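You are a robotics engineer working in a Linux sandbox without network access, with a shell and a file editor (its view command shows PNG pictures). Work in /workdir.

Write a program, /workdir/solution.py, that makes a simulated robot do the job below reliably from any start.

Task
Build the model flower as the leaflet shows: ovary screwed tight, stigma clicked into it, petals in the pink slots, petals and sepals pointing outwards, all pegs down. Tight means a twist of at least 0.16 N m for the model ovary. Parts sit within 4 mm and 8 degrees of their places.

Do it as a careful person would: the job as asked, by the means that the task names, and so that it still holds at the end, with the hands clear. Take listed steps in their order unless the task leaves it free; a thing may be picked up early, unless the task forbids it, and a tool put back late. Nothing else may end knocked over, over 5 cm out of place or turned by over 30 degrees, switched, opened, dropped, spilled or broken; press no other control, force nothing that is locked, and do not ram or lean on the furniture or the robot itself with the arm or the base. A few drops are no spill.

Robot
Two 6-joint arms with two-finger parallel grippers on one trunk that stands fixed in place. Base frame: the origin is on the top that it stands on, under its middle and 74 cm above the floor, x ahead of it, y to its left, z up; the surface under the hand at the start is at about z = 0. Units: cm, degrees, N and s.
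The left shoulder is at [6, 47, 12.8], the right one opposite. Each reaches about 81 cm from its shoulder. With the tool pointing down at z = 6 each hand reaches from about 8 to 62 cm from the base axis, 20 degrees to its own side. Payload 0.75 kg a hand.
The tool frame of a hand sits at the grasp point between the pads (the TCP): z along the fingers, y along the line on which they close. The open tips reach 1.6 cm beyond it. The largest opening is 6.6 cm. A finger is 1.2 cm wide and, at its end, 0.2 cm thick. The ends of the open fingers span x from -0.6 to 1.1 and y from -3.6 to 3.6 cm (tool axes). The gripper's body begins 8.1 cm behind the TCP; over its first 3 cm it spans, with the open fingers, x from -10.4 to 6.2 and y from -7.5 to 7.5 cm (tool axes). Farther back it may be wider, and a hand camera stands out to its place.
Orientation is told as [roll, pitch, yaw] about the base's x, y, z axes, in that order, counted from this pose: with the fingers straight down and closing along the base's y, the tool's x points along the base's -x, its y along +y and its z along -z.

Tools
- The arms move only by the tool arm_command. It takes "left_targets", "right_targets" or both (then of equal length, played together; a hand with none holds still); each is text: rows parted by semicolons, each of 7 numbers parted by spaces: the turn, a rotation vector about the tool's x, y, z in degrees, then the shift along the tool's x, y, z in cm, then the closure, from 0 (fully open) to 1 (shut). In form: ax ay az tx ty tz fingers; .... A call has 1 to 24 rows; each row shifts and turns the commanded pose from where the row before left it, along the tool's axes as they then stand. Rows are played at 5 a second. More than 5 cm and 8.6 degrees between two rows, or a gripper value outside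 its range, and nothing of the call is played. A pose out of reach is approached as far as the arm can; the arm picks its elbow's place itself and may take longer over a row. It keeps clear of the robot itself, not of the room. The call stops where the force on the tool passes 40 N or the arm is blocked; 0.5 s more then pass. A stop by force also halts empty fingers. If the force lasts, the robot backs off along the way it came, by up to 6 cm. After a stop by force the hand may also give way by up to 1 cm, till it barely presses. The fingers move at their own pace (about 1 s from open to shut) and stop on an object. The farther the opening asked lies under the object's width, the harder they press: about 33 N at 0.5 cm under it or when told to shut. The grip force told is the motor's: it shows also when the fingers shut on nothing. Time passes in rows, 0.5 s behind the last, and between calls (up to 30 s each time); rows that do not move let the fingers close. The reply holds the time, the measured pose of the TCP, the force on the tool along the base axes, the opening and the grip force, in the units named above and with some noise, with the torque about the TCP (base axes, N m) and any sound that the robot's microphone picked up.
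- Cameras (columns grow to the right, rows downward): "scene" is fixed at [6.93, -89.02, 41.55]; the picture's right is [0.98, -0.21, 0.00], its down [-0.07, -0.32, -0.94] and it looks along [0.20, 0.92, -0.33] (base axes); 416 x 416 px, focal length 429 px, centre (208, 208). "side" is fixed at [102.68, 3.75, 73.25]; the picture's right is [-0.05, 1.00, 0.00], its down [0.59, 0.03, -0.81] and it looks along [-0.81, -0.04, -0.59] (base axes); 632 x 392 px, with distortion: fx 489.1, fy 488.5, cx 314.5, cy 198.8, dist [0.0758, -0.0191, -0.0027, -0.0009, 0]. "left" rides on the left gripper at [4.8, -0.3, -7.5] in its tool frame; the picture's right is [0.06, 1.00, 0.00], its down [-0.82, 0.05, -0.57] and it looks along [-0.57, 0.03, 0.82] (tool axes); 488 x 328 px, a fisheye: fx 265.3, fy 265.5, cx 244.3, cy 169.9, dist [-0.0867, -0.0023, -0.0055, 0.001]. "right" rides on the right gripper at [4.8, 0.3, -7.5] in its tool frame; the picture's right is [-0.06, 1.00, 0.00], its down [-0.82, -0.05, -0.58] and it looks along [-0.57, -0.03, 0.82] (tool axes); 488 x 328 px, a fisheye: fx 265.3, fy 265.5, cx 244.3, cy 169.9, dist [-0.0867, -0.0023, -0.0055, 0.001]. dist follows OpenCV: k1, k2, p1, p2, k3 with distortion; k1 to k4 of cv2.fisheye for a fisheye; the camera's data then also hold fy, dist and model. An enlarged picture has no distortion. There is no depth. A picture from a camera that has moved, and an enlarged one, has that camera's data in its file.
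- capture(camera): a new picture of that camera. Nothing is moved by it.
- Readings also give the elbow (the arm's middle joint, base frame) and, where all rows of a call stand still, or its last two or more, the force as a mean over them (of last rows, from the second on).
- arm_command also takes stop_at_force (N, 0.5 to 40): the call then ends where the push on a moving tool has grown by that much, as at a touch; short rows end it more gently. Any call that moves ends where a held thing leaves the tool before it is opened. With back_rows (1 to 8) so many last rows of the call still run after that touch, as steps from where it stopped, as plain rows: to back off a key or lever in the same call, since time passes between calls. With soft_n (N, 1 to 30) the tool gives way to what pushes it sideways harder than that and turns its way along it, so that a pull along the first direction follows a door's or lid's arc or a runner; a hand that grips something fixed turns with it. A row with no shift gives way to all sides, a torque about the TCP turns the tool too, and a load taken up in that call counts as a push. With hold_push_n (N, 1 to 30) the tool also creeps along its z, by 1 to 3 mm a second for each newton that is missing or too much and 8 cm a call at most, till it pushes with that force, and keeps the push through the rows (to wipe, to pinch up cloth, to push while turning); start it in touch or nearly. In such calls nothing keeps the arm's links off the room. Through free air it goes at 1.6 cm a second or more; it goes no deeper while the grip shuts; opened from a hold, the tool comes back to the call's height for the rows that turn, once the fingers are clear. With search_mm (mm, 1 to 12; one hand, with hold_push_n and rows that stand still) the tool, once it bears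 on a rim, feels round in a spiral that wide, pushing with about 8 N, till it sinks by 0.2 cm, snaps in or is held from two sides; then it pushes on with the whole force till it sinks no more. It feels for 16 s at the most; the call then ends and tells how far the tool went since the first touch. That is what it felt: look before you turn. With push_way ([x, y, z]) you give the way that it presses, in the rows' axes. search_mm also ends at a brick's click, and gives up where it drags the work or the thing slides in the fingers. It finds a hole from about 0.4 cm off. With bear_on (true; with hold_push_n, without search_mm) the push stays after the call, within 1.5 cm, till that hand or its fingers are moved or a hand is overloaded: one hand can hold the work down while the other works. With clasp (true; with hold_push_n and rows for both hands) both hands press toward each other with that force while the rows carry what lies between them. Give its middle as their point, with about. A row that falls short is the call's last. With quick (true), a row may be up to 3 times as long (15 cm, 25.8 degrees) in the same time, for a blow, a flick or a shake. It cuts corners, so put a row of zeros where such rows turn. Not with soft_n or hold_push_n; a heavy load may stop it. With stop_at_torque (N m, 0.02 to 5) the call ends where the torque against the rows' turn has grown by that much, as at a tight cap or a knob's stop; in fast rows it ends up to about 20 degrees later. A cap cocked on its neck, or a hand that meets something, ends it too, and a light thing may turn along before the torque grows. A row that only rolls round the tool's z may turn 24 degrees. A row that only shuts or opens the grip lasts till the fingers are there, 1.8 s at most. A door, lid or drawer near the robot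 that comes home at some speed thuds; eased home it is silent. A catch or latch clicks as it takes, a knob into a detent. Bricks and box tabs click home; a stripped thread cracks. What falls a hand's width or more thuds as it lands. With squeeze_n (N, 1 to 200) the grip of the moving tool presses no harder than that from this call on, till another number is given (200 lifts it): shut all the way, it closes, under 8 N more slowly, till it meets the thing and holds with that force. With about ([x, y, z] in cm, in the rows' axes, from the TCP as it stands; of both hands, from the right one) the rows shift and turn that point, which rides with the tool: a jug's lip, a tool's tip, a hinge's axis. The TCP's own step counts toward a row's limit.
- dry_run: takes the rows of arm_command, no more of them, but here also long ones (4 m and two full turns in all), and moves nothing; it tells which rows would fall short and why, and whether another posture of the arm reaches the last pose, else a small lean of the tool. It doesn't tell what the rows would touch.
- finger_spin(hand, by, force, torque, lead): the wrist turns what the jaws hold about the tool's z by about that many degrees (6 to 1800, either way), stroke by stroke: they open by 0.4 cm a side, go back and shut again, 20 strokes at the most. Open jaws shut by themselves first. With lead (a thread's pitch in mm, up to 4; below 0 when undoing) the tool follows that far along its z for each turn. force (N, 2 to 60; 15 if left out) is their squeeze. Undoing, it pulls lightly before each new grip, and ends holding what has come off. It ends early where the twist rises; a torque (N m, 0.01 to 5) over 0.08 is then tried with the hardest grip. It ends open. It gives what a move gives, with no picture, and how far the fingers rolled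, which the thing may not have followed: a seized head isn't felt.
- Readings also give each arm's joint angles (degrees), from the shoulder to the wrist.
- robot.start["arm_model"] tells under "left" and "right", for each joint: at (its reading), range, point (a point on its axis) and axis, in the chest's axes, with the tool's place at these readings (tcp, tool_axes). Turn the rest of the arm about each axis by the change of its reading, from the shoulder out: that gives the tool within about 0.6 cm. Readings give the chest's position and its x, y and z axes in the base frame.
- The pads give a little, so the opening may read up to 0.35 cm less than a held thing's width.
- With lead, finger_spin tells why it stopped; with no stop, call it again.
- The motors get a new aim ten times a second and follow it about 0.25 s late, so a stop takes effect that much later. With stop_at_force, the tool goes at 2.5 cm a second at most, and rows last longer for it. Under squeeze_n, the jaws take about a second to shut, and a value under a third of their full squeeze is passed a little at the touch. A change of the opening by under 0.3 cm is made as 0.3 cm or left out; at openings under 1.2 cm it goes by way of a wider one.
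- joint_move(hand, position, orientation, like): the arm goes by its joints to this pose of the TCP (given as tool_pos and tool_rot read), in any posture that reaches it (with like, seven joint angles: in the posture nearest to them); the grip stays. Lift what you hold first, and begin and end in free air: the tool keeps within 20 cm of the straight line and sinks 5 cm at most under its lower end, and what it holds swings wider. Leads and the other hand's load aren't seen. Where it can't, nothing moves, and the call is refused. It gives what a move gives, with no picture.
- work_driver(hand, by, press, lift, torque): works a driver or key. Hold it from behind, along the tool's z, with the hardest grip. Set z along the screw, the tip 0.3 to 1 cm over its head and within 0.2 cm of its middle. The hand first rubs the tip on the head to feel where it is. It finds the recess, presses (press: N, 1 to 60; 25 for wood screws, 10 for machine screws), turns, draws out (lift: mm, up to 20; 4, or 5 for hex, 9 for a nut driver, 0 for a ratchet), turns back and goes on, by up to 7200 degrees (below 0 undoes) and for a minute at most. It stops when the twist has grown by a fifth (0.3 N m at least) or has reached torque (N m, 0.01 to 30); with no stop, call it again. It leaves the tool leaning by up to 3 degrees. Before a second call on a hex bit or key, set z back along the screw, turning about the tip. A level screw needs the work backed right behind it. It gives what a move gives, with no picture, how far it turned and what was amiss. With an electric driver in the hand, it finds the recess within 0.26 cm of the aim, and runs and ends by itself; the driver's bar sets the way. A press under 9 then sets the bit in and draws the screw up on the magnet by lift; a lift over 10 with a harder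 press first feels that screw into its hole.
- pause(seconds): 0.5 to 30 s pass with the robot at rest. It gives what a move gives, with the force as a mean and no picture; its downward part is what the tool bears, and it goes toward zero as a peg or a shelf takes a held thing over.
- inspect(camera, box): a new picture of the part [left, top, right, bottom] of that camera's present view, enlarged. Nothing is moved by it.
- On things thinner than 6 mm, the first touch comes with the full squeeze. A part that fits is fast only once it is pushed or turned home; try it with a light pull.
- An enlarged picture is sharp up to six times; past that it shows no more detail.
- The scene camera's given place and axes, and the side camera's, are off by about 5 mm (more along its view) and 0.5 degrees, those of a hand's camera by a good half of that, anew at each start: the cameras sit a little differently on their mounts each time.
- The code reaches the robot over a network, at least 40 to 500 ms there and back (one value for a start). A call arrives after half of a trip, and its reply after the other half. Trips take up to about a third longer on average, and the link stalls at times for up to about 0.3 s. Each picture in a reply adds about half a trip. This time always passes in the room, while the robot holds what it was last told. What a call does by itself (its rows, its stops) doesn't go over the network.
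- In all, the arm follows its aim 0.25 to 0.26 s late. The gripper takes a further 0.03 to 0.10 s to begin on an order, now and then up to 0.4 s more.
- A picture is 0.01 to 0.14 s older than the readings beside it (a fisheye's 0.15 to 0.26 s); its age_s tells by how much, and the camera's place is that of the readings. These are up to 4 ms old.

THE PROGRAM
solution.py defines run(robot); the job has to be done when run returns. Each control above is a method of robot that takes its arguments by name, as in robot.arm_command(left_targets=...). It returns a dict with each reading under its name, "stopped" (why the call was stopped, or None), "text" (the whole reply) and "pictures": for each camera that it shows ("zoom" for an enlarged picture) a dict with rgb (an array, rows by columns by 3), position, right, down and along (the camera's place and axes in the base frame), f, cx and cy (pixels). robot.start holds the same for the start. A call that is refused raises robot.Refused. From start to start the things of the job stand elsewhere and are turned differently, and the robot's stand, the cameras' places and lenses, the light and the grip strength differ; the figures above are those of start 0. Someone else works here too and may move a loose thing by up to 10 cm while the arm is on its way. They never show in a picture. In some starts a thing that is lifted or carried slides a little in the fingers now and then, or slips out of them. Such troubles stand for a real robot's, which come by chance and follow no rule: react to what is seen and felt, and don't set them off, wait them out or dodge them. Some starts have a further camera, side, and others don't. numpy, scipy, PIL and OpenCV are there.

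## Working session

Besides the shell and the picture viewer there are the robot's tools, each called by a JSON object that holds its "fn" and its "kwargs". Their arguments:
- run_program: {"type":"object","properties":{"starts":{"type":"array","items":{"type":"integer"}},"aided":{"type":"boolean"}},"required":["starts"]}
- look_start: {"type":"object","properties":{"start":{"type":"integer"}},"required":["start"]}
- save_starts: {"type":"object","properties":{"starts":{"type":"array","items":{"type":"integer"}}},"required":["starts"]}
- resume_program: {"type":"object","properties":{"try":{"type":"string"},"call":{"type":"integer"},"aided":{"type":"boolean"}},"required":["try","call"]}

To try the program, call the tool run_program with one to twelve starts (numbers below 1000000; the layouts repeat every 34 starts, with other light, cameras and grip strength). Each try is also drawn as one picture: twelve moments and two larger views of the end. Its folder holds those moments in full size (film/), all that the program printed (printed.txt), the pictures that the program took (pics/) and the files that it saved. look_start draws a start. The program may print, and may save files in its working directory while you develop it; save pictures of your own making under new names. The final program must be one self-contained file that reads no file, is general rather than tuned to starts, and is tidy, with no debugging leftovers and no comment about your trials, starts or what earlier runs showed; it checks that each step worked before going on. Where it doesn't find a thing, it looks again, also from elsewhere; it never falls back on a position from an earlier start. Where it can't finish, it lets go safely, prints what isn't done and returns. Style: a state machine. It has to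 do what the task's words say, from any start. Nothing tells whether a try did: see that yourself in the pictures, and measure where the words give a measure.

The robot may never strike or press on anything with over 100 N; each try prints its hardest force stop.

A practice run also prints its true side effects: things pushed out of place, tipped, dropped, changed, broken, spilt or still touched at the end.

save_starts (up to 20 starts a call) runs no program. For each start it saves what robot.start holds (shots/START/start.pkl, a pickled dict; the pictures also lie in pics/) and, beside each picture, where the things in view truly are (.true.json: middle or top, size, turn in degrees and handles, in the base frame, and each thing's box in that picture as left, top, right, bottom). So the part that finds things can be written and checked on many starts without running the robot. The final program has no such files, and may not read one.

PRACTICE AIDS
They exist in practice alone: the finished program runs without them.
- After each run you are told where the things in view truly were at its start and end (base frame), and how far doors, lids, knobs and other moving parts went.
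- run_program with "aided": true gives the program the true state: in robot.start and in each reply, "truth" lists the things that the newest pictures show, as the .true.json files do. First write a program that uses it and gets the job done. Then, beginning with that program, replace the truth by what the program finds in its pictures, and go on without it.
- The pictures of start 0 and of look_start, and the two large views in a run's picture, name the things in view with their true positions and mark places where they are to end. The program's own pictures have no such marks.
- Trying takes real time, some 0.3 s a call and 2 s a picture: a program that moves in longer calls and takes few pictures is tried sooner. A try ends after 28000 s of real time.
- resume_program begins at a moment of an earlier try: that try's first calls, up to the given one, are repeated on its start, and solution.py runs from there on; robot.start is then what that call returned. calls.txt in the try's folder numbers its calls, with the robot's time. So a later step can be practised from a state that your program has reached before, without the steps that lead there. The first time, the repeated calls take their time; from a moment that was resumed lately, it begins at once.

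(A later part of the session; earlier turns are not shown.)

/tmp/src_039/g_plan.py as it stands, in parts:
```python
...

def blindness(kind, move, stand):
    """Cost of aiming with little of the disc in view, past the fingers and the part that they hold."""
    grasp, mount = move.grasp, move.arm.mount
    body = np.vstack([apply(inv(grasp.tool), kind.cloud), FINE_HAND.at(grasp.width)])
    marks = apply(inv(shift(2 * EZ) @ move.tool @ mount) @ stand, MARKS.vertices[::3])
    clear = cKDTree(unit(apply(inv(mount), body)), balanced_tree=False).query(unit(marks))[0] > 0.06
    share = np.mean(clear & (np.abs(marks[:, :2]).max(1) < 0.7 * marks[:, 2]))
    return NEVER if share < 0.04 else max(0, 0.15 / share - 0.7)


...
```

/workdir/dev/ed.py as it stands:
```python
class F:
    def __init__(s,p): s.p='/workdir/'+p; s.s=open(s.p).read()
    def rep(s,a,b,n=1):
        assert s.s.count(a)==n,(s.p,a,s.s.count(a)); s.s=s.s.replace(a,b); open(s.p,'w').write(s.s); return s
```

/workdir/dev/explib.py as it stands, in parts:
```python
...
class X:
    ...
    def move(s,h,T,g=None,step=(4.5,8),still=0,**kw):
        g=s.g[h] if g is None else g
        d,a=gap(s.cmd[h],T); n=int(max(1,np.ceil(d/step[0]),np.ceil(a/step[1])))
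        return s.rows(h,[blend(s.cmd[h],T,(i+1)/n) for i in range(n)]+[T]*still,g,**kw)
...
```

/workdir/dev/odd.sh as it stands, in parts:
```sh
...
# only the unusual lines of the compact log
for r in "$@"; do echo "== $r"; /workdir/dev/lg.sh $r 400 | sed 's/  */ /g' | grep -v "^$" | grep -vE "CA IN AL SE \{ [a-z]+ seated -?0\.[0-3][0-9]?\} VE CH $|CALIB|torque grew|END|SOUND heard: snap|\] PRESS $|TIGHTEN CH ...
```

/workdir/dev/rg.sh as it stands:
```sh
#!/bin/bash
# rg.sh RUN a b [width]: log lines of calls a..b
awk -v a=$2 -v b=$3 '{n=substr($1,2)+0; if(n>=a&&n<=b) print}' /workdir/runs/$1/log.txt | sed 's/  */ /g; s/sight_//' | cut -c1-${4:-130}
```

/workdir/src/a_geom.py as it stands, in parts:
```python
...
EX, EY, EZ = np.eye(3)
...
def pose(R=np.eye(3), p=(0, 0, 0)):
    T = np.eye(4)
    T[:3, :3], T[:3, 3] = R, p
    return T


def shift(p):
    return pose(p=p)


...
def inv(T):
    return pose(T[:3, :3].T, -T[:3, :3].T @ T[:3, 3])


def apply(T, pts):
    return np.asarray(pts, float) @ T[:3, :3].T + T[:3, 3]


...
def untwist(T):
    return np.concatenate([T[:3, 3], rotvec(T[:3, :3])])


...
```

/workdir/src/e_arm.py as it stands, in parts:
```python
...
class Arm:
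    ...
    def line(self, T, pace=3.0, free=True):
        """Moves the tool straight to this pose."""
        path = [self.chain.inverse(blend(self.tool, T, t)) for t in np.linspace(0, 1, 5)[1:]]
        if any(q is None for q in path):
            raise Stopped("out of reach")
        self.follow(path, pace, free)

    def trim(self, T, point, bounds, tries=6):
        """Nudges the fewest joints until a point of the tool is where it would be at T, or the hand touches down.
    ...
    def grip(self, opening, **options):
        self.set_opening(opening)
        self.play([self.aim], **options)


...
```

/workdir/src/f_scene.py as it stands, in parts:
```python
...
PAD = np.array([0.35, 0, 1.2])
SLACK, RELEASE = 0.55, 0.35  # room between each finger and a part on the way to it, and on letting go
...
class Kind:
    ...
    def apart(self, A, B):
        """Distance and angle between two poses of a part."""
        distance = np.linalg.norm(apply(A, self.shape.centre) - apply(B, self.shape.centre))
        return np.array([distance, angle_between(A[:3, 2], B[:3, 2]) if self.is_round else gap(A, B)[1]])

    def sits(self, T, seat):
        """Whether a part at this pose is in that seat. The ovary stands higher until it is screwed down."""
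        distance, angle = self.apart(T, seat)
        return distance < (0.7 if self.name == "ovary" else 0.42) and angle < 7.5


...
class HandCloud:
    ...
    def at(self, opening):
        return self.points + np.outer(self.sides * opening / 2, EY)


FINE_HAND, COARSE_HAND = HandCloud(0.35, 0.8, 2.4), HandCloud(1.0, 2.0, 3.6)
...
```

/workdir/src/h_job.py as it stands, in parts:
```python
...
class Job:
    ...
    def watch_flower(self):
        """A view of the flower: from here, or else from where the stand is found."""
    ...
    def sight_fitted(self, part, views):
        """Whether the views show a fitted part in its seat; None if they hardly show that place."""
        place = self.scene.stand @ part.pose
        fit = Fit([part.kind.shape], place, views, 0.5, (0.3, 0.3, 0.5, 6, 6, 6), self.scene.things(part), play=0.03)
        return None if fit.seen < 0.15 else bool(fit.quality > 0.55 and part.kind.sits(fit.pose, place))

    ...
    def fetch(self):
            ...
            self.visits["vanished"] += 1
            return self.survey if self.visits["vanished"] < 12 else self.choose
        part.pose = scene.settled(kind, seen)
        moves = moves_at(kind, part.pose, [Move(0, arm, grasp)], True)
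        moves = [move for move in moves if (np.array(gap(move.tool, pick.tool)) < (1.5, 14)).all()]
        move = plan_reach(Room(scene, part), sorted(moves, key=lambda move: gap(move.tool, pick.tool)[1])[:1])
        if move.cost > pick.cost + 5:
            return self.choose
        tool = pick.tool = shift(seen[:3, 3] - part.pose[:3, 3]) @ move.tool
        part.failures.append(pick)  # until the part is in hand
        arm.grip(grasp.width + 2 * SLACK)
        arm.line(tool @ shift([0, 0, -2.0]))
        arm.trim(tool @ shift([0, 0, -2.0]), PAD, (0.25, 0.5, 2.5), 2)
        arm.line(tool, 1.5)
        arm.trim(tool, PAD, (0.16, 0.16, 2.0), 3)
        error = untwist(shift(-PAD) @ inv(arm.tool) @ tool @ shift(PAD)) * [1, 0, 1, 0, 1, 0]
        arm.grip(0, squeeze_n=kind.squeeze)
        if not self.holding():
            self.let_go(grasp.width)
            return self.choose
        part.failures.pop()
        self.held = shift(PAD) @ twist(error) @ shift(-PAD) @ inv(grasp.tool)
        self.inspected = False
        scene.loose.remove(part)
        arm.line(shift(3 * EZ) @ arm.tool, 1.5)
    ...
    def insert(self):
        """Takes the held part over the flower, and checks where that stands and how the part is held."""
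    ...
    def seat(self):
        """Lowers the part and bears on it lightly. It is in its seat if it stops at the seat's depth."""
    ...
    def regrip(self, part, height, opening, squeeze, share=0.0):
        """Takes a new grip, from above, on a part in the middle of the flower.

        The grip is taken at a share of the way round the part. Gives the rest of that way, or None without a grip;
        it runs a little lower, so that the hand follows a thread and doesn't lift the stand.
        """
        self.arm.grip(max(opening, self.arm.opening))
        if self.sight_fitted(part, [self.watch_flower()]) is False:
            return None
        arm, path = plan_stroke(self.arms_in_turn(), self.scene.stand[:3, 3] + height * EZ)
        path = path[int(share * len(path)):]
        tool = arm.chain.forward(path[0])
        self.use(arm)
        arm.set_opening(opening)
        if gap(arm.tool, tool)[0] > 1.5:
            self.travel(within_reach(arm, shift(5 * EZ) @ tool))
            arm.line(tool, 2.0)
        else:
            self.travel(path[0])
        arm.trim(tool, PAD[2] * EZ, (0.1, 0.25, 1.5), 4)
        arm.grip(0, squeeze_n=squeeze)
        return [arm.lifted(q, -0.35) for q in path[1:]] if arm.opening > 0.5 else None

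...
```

```bash
cd /workdir; cat > /tmp/e.py <<'E'
import sys; sys.path.insert(0,'/workdir/dev')
from ed import F
F('src/f_scene.py').rep('''        """Whether a part at this pose is in that seat. The ovary stands higher until it is screwed down."""
        distance, angle = self.apart(T, seat)
        return distance < (0.7 if self.name == "ovary" else 0.42) and angle < 7.5
''','''        """Whether a part at this pose is in that seat. Ovary and stigma stand higher until they are made fast."""
        distance, angle = self.apart(T, seat)
        return distance < (0.72 if self.name in ("ovary", "stigma") else 0.42) and angle < 7.5
''')
h=F('src/h_job.py')
h.rep('''        tool = pick.tool = shift(seen[:3, 3] - part.pose[:3, 3]) @ move.tool
        part.failures.append(pick)  # until the part is in hand
        arm.grip(grasp.width + 2 * SLACK)
        arm.line(tool @ shift([0, 0, -2.0]))
        arm.trim(tool @ shift([0, 0, -2.0]), PAD, (0.25, 0.5, 2.5), 2)
        arm.line(tool, 1.5)
        arm.trim(tool, PAD, (0.16, 0.16, 2.0), 3)
        error = untwist(shift(-PAD) @ inv(arm.tool) @ tool @ shift(PAD)) * [1, 0, 1, 0, 1, 0]
''','''        ideal = shift(seen[:3, 3] - part.pose[:3, 3]) @ move.tool
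        tool = pick.tool = off_table(ideal, grasp.width + 2 * SLACK)
        part.failures.append(pick)  # until the part is in hand
        arm.grip(grasp.width + 2 * SLACK)
        arm.line(tool @ shift([0, 0, -2.0]))
        arm.trim(tool @ shift([0, 0, -2.0]), PAD, (0.25, 0.5, 2.5), 2)
        arm.line(tool, 1.5)
        arm.trim(tool, PAD, (0.16, 0.16, 2.0), 3)
        error = untwist(shift(-PAD) @ inv(arm.tool) @ ideal @ shift(PAD)) * [1, 0, 1, 0, 1, 0]
''')
h.rep('''        if self.sight_fitted(part, [self.watch_flower()]) is False:
            return None
''','''        view = self.watch_flower()
        if not self.inspected and self.sight_fitted(part, [view]) is False:
            return None
        self.inspected = False
''')
F('src/g_plan.py').rep('''def blindness(kind''','''def off_table(tool, opening):
    """This pose of the tool, raised as far as it takes to keep the fingertips from pressing on the table."""
    return shift(max(0, 0.1 - apply(tool, FINE_HAND.at(opening))[:, 2].min()) * EZ) @ tool


def blindness(kind''')
E
python3 /tmp/e.py; dev/odd.sh 040_start{175,177,178,180,182,184,188,190,193,201} 2>&1 | grep -vE "PRESS|SURVEY \{ cpu|FINISH|loose \[\]" | cut -c1-200
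```

```text
== 040_start175
[51 92] FETCH ovary [39.5 21.8 4. ] [ 1. 0. -0.] left 0/50 2.62 CH 
[54 116] FETCH ovary [39.5 21.8 3.6] [ 1. -0. -0.1] left 0/75 7.06 RELAY CA LA CH 
[67 140] FETCH ovary [19.5 10. 1.8] [ 1. -0. -0.] left 0/50 1.87 CA IN AL SE { ovary seated 0.37} VE CH SC SC SC SC 
[164 323] FETCH sepal [ 11.4 -29.5 0.9] [-0.3 -0. 0.9] right 0/20 0.22 
[166 329] SURVEY { missing {} boards 2 leaflet True} CH 
[219 414] FETCH sepal [ 18.5 -29.1 1.2] [-0.2 0. -1. ] right -90/140 14.07 RELAY CA LA CH 
[431 759] FETCH stamen [ 43. -29.4 4.8] [ 0. -0. 1.] right 0/10 0.42 CA IN AL SE { stamen seated 1.34} WI IN AL SE { stamen seated 1.38} WI IN AL SE { stamen seated 0.06} VE CH 
== 040_start177
[51 80] FETCH ovary [41.3 18.3 3.9] [ 1. 0. -0.] left 0/50 4.37 CH 
[54 102] FETCH ovary [41.4 18.2 3.6] [ 1. 0. -0.1] left 0/90 6.87 RELAY CA LA CH 
[67 124] FETCH ovary [ 8.4 11.7 1.8] [ 1. 0. -0.] left 0/50 1.88 CA IN AL SE { ovary seated 0.41} VE CH SC SC SC SC 
[460 690] SURVEY { missing {} boards 2 leaflet True} CH 
== 040_start178
[51 78] FETCH ovary [54.7 18.3 2. ] [ 1. -0. 0.1] left 0/50 1.75 CA IN AL SE { ovary seated 1.23} WI IN AL SE { ovary seated 0.44} VE CH SC SC SC SC 
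[160 271] FETCH sepal [ 11.3 -29.6 0.9] [-0.3 -0. 0.9] right 0/10 0.32 CA IN AL SE { sepal seated 1.19} WI IN AL SE { sepal seated 0.07} VE CH 
[332 501] FETCH stigma [ 37.4 -31.4 3.7] [ 0. -0. 1.] right 0/10 0.08 CA IN AL SE { stigma seated 1.25} WI IN AL SE { stigma seated 0.29} VE CH 
[448 649] FETCH stamen [ 43.7 -36.9 4.8] [ 0. -0. 1.] right 0/10 0.08 CA IN AL SE { stamen seated 1.57} WI IN AL SE { stamen seated 0.23} VE CH 
== 040_start180
[51 84] FETCH ovary [43.3 18.2 3.8] [ 1. 0. -0.] left 0/50 1.89 CA IN AL SE { ovary seated 0.41} VE CH SC SC SC SC 
[132 255] FETCH sepal [ 18.5 -32.5 0.9] [-0.3 0. 0.9] right 0/20 0.22 CA IN AL SE { sepal seated 1.31} WI IN AL SE { sepal seated 0.11} VE CH 
== 040_start182
[51 78] FETCH ovary [43.1 13.3 2.6] [0.9 0. 0.3] left 0/50 1.49 CA IN AL SE { ovary seated 1.36} WI IN AL SE { ovary seated 0.37} VE CH SC SC SC SC 
[316 478] FETCH petal [36.5 41.9 0.5] [-0.5 0.3 0.8] left 0/10 0.49 CA IN AL SE { petal seated 1.34} WI IN AL SE { petal seated 0.01} VE CH 
[346 518] FETCH stigma [ 35. -31.7 3.7] [0. 0. 1.] right 0/10 0.08 CA IN AL SE { stigma seated 1.33} WI IN AL SE { stigma seated 0.34} VE CH 
== 040_start184
[51 89] FETCH ovary [41. 29.1 3.9] [ 1. -0. -0.] left 0/50 1.91 CA IN AL SE { ovary seated 0.39} VE CH SC SC SC SC 
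== 040_start188
[51 76] FETCH ovary [44.8 14.5 3.9] [ 1. 0. -0.] left 0/50 2.1 CA IN AL SE { ovary seated 0.43} VE CH SC SC SC SC 
[122 210] FETCH sepal [ 33.4 -19.3 2. ] [ 0.1 -0. 1. ] right 0/10 0.16 CA IN AL SE { sepal seated 1.3} WI IN AL SE { sepal seated 0.08} VE CH 
[356 503] FETCH stigma [ 17.1 -29.3 0.8] [1. 0. 0.1] right 0/50 2.19 CA IN AL SE { stigma seated 0.43} VE CH 
== 040_start190
[51 80] FETCH ovary [42.8 21.3 3.9] [ 1. 0. -0.] left 0/50 1.9 CH 
[54 102] FETCH ovary [42.9 21.5 3.6] [ 1. -0. -0.1] left 0/60 2.33 CA IN AL SE { ovary seated 1.35} WI IN AL SE { ovary seated 0.47} VE 
[81 138] INSPECT { fitted ({'ovary': 1}) loose [('petal', ([29.7, 21.6, 2.8])), ('petal', ([37.9, 40.3, 2.8])), ('petal', ([21.1, 39.9, 1.4])), ('petal', ([28.3, 30.1, 2.8])), ('petal', ([39.2, 31.9, 
[344 527] FETCH stigma [ 36.5 -30.9 3.7] [0. 0. 1.] right 0/10 0.16 CA IN AL SE { stigma seated 0.47} VE CH 
[414 618] FETCH stamen [ 43.1 -31. 4.8] [ 0. -0. 1.] right 0/20 2.3 CA IN AL SE { stamen seated -0.02} VE 
[434 646] INSPECT { fitted ({'sepal': 5, 'petal': 5, 'stamen': 2, 'ovary': 1, 'stigma': 1}) loose [('stamen', ([ 43. , -35.9, 4.8])), ('stamen', ([ 43. , -25.9, 4.8])), ('stamen', ([ 43.1, -40.9, 4.8]
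== 040_start193
[51 75] FETCH ovary [40.5 15.9 3.9] [ 1. 0. -0.] left 0/75 7.03 RELAY CA LA CH 
[65 113] FETCH ovary [27.6 8. 1.8] [ 1. -0. -0.] right 0/50 1.88 CA IN AL SE { ovary seated 0.41} VE CH SC SC SC SC 
[247 382] FETCH petal [27.6 19.4 2.8] [-0.1 0. 1. ] left 0/30 2.29 CA IN AL SE { petal seated 1.52} WI IN AL SE { petal seated 1.54} WI IN AL SE { petal seated 1.51} WI IN AL SE { petal seated 1.53} W
[300 443] GIVE_BACK LA 
[301 448] SOUND heard: thud 
[301 448] STOPPED stopped in row 15 (left hand): the held thing left the tool; the commanded pose is now the measured one { interrupted: Stopped('stopped in row 15 (left hand): the held thing left the
[301 448] RECOVER CA 
[303 450] LOST { lost a petal} 
[327 482] FETCH petal [44.6 27.1 1.4] [-0.3 0. 1. ] left 0/30 2.45 CA IN IN 
[338 506] GIVE_BACK LA 
[339 510] SOUND heard: thud 
[339 510] STOPPED stopped in row 14 (left hand): the held thing left the tool; the commanded pose is now the measured one { interrupted: Stopped('stopped in row 14 (left hand): the held thing left the
[339 510] RECOVER CA 
[341 513] LOST { lost a petal} 
[342 514] SURVEY { missing {} boards 2 leaflet True} CH 
[440 647] FETCH stigma [ 36.4 -32. 3.7] [0. 0. 1.] right 0/10 0.09 CA IN AL SE { stigma seated 1.4} WI IN AL SE { stigma seated 0.33} VE CH 
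== 040_start201
[51 82] FETCH ovary [34.4 6.6 1.9] [ 1. 0. -0.] left 0/50 3.61 CH 
[54 106] FETCH ovary [34.6 6.6 1.6] [ 1. 0. -0.1] left 0/90 9.47 RELAY CA LA CH 
[67 130] FETCH ovary [15.5 15.9 1.8] [1. 0. 0.] left 0/50 1.86 CH 
[69 132] FETCH ovary [15.3 15.8 1.9] [ 1. -0. -0.] left 0/50 1.99 CA IN AL SE { ovary seated 0.39} VE CH SC SC SC SC 
[340 540] FETCH stigma [ 19.2 -38.2 0.8] [1. 0. 0.] right 0/105 19.57 RELAY CA LA CH 
[356 573] FETCH stigma [ 8.5 -13.8 1. ] [ 1. 0. -0.] right 0/50 2.25 CA IN IN IN AL SE { stigma seated 0.25} VE CH 
```

```bash
cd /workdir; dev/rg.sh 040_start193 247 345 150 | grep -v "^.\{9,11\} *$"
```

```text
[247 382] stand True pic 65 q 0.89 t 0.85 seen 0.62 n1 [ 0.01 0.03 0.01 0.28 -0.29 0.2 ]
[247 382] fitted petal True pic 65 q 0.75 t 0.75 seen 0.37 n1 [-0.07 0.01 0.12 -0.6 2.42 0.09]
[247 382] CHOOSE
[247 382] FETCH petal [27.6 19.4 2.8] [-0.1 0. 1. ] left 0/30 2.29 
[249 386] part pic 66 q 0.96 t 0.96 seen 0.91 n1 [-0.07 -0. -0.02 -0.53 0.65 -0.53]
[251 389] trim 0 True [ 0.03 -0.07 0.07 0.21 -0.09 -0.24] -> [ 0.03 -0.07 0.07 0.21 -0.09 -0.24]
[252 390] trim 0 True [-0.02 0.05 0.06 0.05 -0.02 -0.02] -> [-0.02 0.05 0.06 0.05 -0.02 -0.02]
[254 394] opening 1.04
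[254 394] CARRY
[255 394] held True pic 67 q 0.97 t 0.97 seen 0.47 n1 [ 0. 0.03 -0.02 -0.19 -0.88 0.24]
[255 394] INSERT
[257 396] held True pic 68 q 0.78 t 0.78 seen 0.43 n1 [ 0.02 0. -0.04 -0.07 -0. 0.05]
[257 396] stand True pic 68 q 0.98 t 0.98 seen 0.19 n1 [ 0.01 0.05 -0.05 -0.13 0.16 -0.14]
[257 396] ALIGN
[259 398] held True pic 69 q 0.77 t 0.77 seen 0.45 n31 [-0.59 -0. 0.44 -0.08 31.66 -0.04]
[259 398] stand True pic 69 q 0.92 t 0.92 seen 0.13 n1 [-0. 0.03 -0.01 -0.05 0.15 -0.04]
[261 400] trim 2 True [ 0.02 -0.11 -0.52 -0.11 -0.28 -0.08] -> [ 0.06 -0.01 -0.02 -0.36 -0.72 -0.07]
[261 400] SEAT
[262 402] petal seated 1.52
[262 402] WITHDRAW
[263 404] INSERT
[265 406] held True pic 70 q 0.95 t 0.95 seen 0.45 n1 [-0. 0.01 -0.02 -0.01 -0.24 0.09]
[265 406] stand True pic 70 q 0.97 t 0.97 seen 0.15 n1 [ 0.03 -0.06 -0.01 0.12 0.03 -0.02]
[265 406] ALIGN
[267 407] held True pic 71 q 0.78 t 0.78 seen 0.45 n1 [ 0.01 -0.01 -0.03 0.05 0.35 -0.01]
[267 407] stand True pic 71 q 0.96 t 0.96 seen 0.10 n1 [-0.02 0.03 0.03 -0.06 -0.01 -0.01]
[271 411] trim 4 True [-0.1 0.07 -0.59 0.04 -0.08 0.18] -> [-0.03 0.01 -0.14 -0.34 -0.56 -0.06]
[271 411] SEAT
[272 413] petal seated 1.54
[272 413] WITHDRAW
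[273 415] INSERT
[275 416] held True pic 72 q 0.95 t 0.95 seen 0.45 n1 [ 0.01 0.01 0. -0.02 -0.25 0.03]
[275 416] stand True pic 72 q 0.91 t 0.91 seen 0.17 n1 [ 0.01 0.01 -0.03 0.12 -0.04 0.02]
[275 416] ALIGN
[277 418] held True pic 73 q 0.74 t 0.74 seen 0.47 n31 [ 0.05 -0.01 -0.08 0.09 0.66 0.07]
[277 418] stand True pic 73 q 0.91 t 0.91 seen 0.12 n1 [-0.03 0.01 0.05 -0.07 0.01 0.03]
[278 420] trim 1 True [-0.01 -0.01 -0.59 0.12 0.26 0.17] -> [ 0.01 -0.08 0.14 -0.46 -0.22 -0.08]
[278 420] SEAT
[279 421] petal seated 1.51
[279 421] WITHDRAW
[280 423] INSERT
[282 424] held True pic 74 q 0.95 t 0.95 seen 0.45 n1 [-0.02 0.01 0. -0.05 -0.25 0.04]
[282 424] stand True pic 74 q 0.93 t 0.93 seen 0.15 n1 [ 0.02 -0.03 -0.03 0.07 0.07 -0.04]
[282 424] ALIGN
[284 426] held True pic 75 q 0.76 t 0.76 seen 0.48 n31 [ 0. -0.03 -0.02 -0.16 0.27 0.17]
[284 426] stand True pic 75 q 0.92 t 0.92 seen 0.13 n1 [-0.03 0.02 0. -0.13 -0.07 -0.07]
[286 429] trim 2 True [ 0.05 0.11 -0.86 0.88 0.09 0.01] -> [ 0.02 0.04 -0. 0.05 0.01 0.18]
[286 429] SEAT
[287 431] petal seated 1.53
[287 431] WITHDRAW
[288 433] INSERT
[290 434] held True pic 76 q 0.95 t 0.95 seen 0.45 n1 [ 0.01 0.01 -0.01 0.03 -0.22 0.09]
[290 434] stand True pic 76 q 1.00 t 1.00 seen 0.15 n1 [ 0.02 -0.02 -0.01 0.09 0.07 0.05]
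[290 434] ALIGN
[292 436] held True pic 77 q 0.81 t 0.81 seen 0.41 n1 [-0.03 -0. -0.01 0.09 0.58 0.04]
[292 436] stand True pic 77 q 0.94 t 0.94 seen 0.12 n1 [ 0.02 0.02 0.02 -0.15 0.05 -0.08]
[298 441] trim 6 False [ 0.07 0.16 -0.17 -0.02 -0.41 0.14] -> [-0.07 0.11 0.06 -0.54 -0.11 -0.02]
[299 441] held True pic 78 q 0.83 t 0.83 seen 0.37 n5 [ 0.11 -0.02 -0. -0.18 31.3 0.3 ]
[299 441] stand True pic 78 q 0.91 t 0.91 seen 0.12 n1 [ 0.01 -0.03 0.03 -0.02 -0. -0. ]
[299 441] WITHDRAW
[300 443] INSERT
[300 443] GIVE_BACK
[300 443] LAY_DOWN
[301 448] SOUND heard: thud
[301 448] STOPPED stopped in row 15 (left hand): the held thing left the tool; the commanded pose is now the measured one
[301 448] interrupted: Stopped('stopped in row 15 (left hand): the held thing left the tool; the commanded pose is now the measured one')
[301 448] RECOVER
[303 450] CARRY
[303 450] LOST
[303 450] lost a petal
[304 451] SURVEY
[327 482] cpu 5.56
[327 482] missing {} boards 2 leaflet True
[327 482] CHOOSE
[327 482] FETCH petal [44.6 27.1 1.4] [-0.3 0. 1. ] left 0/30 2.45 
[330 494] part pic 89 q 0.97 t 0.97 seen 1.00 n1 [-0.1 -0.1 -0.03 0.07 0.49 -0.56]
[332 497] trim 0 True [ 0.07 -0.13 0.19 0.09 0. 0. ] -> [ 0.07 -0.13 0.19 0.09 0. 0. ]
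[333 498] trim 0 True [-0.01 0.06 -0.1 -0.02 0.12 0.23] -> [-0.01 0.06 -0.1 -0.02 0.12 0.23]
[335 501] opening 1.04
[335 501] CARRY
[336 501] held True pic 90 q 1.00 t 1.00 seen 0.43 n1 [-0.03 0.03 -0.05 1.26 -0.03 0.68]
[336 501] INSERT
[338 506] held True pic 91 q 0.86 t 0.86 seen 0.48 n3 [ 0.02 0. 0.05 -0.17 14.69 0.21]
[338 506] stand True pic 91 q 0.96 t 0.96 seen 0.19 n1 [ 0. -0.01 -0.07 0.04 -0.1 0.08]
[338 506] INSERT
[338 506] GIVE_BACK
[338 506] LAY_DOWN
[339 510] SOUND heard: thud
[339 510] STOPPED stopped in row 14 (left hand): the held thing left the tool; the commanded pose is now the measured one
[339 510] interrupted: Stopped('stopped in row 14 (left hand): the held thing left the tool; the commanded pose is now the measured one')
[339 510] RECOVER
[341 513] CARRY
[341 513] LOST
[341 513] lost a petal
[342 514] SURVEY
```

```bash
cd /workdir && ls && ls runs | tail -15 && wc -l src/*.py && cat dev/build.sh && cat dev/e7.py
```

```text
dev
log.txt
pics
runs
shots
solution.py
src
start0
view
039_start160
039_start161
039_start164
040_start174
040_start175
040_start177
040_start178
040_start180
040_start182
040_start184
040_start185
040_start188
040_start190
040_start193
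040_start201
   156 src/a_geom.py
    93 src/b_shapes.py
    55 src/c_parts.py
   399 src/d_vision.py
   272 src/e_arm.py
   273 src/f_scene.py
   259 src/g_plan.py
   646 src/h_job.py
  2153 total
#!/bin/bash
# build.sh            -> final program;  build.sh dev/x.py -> with hook and snippet
cd /workdir
if [ -n "$1" ]; then cat src/*.py dev/hook.py "$@" > solution.py; else cat src/*.py | grep -v '# DEV$' > solution.py; fi
python3 -c "import ast;ast.parse(open('solution.py').read())" && wc -l solution.py
def STOP(job,state): return _R.t>1500
```

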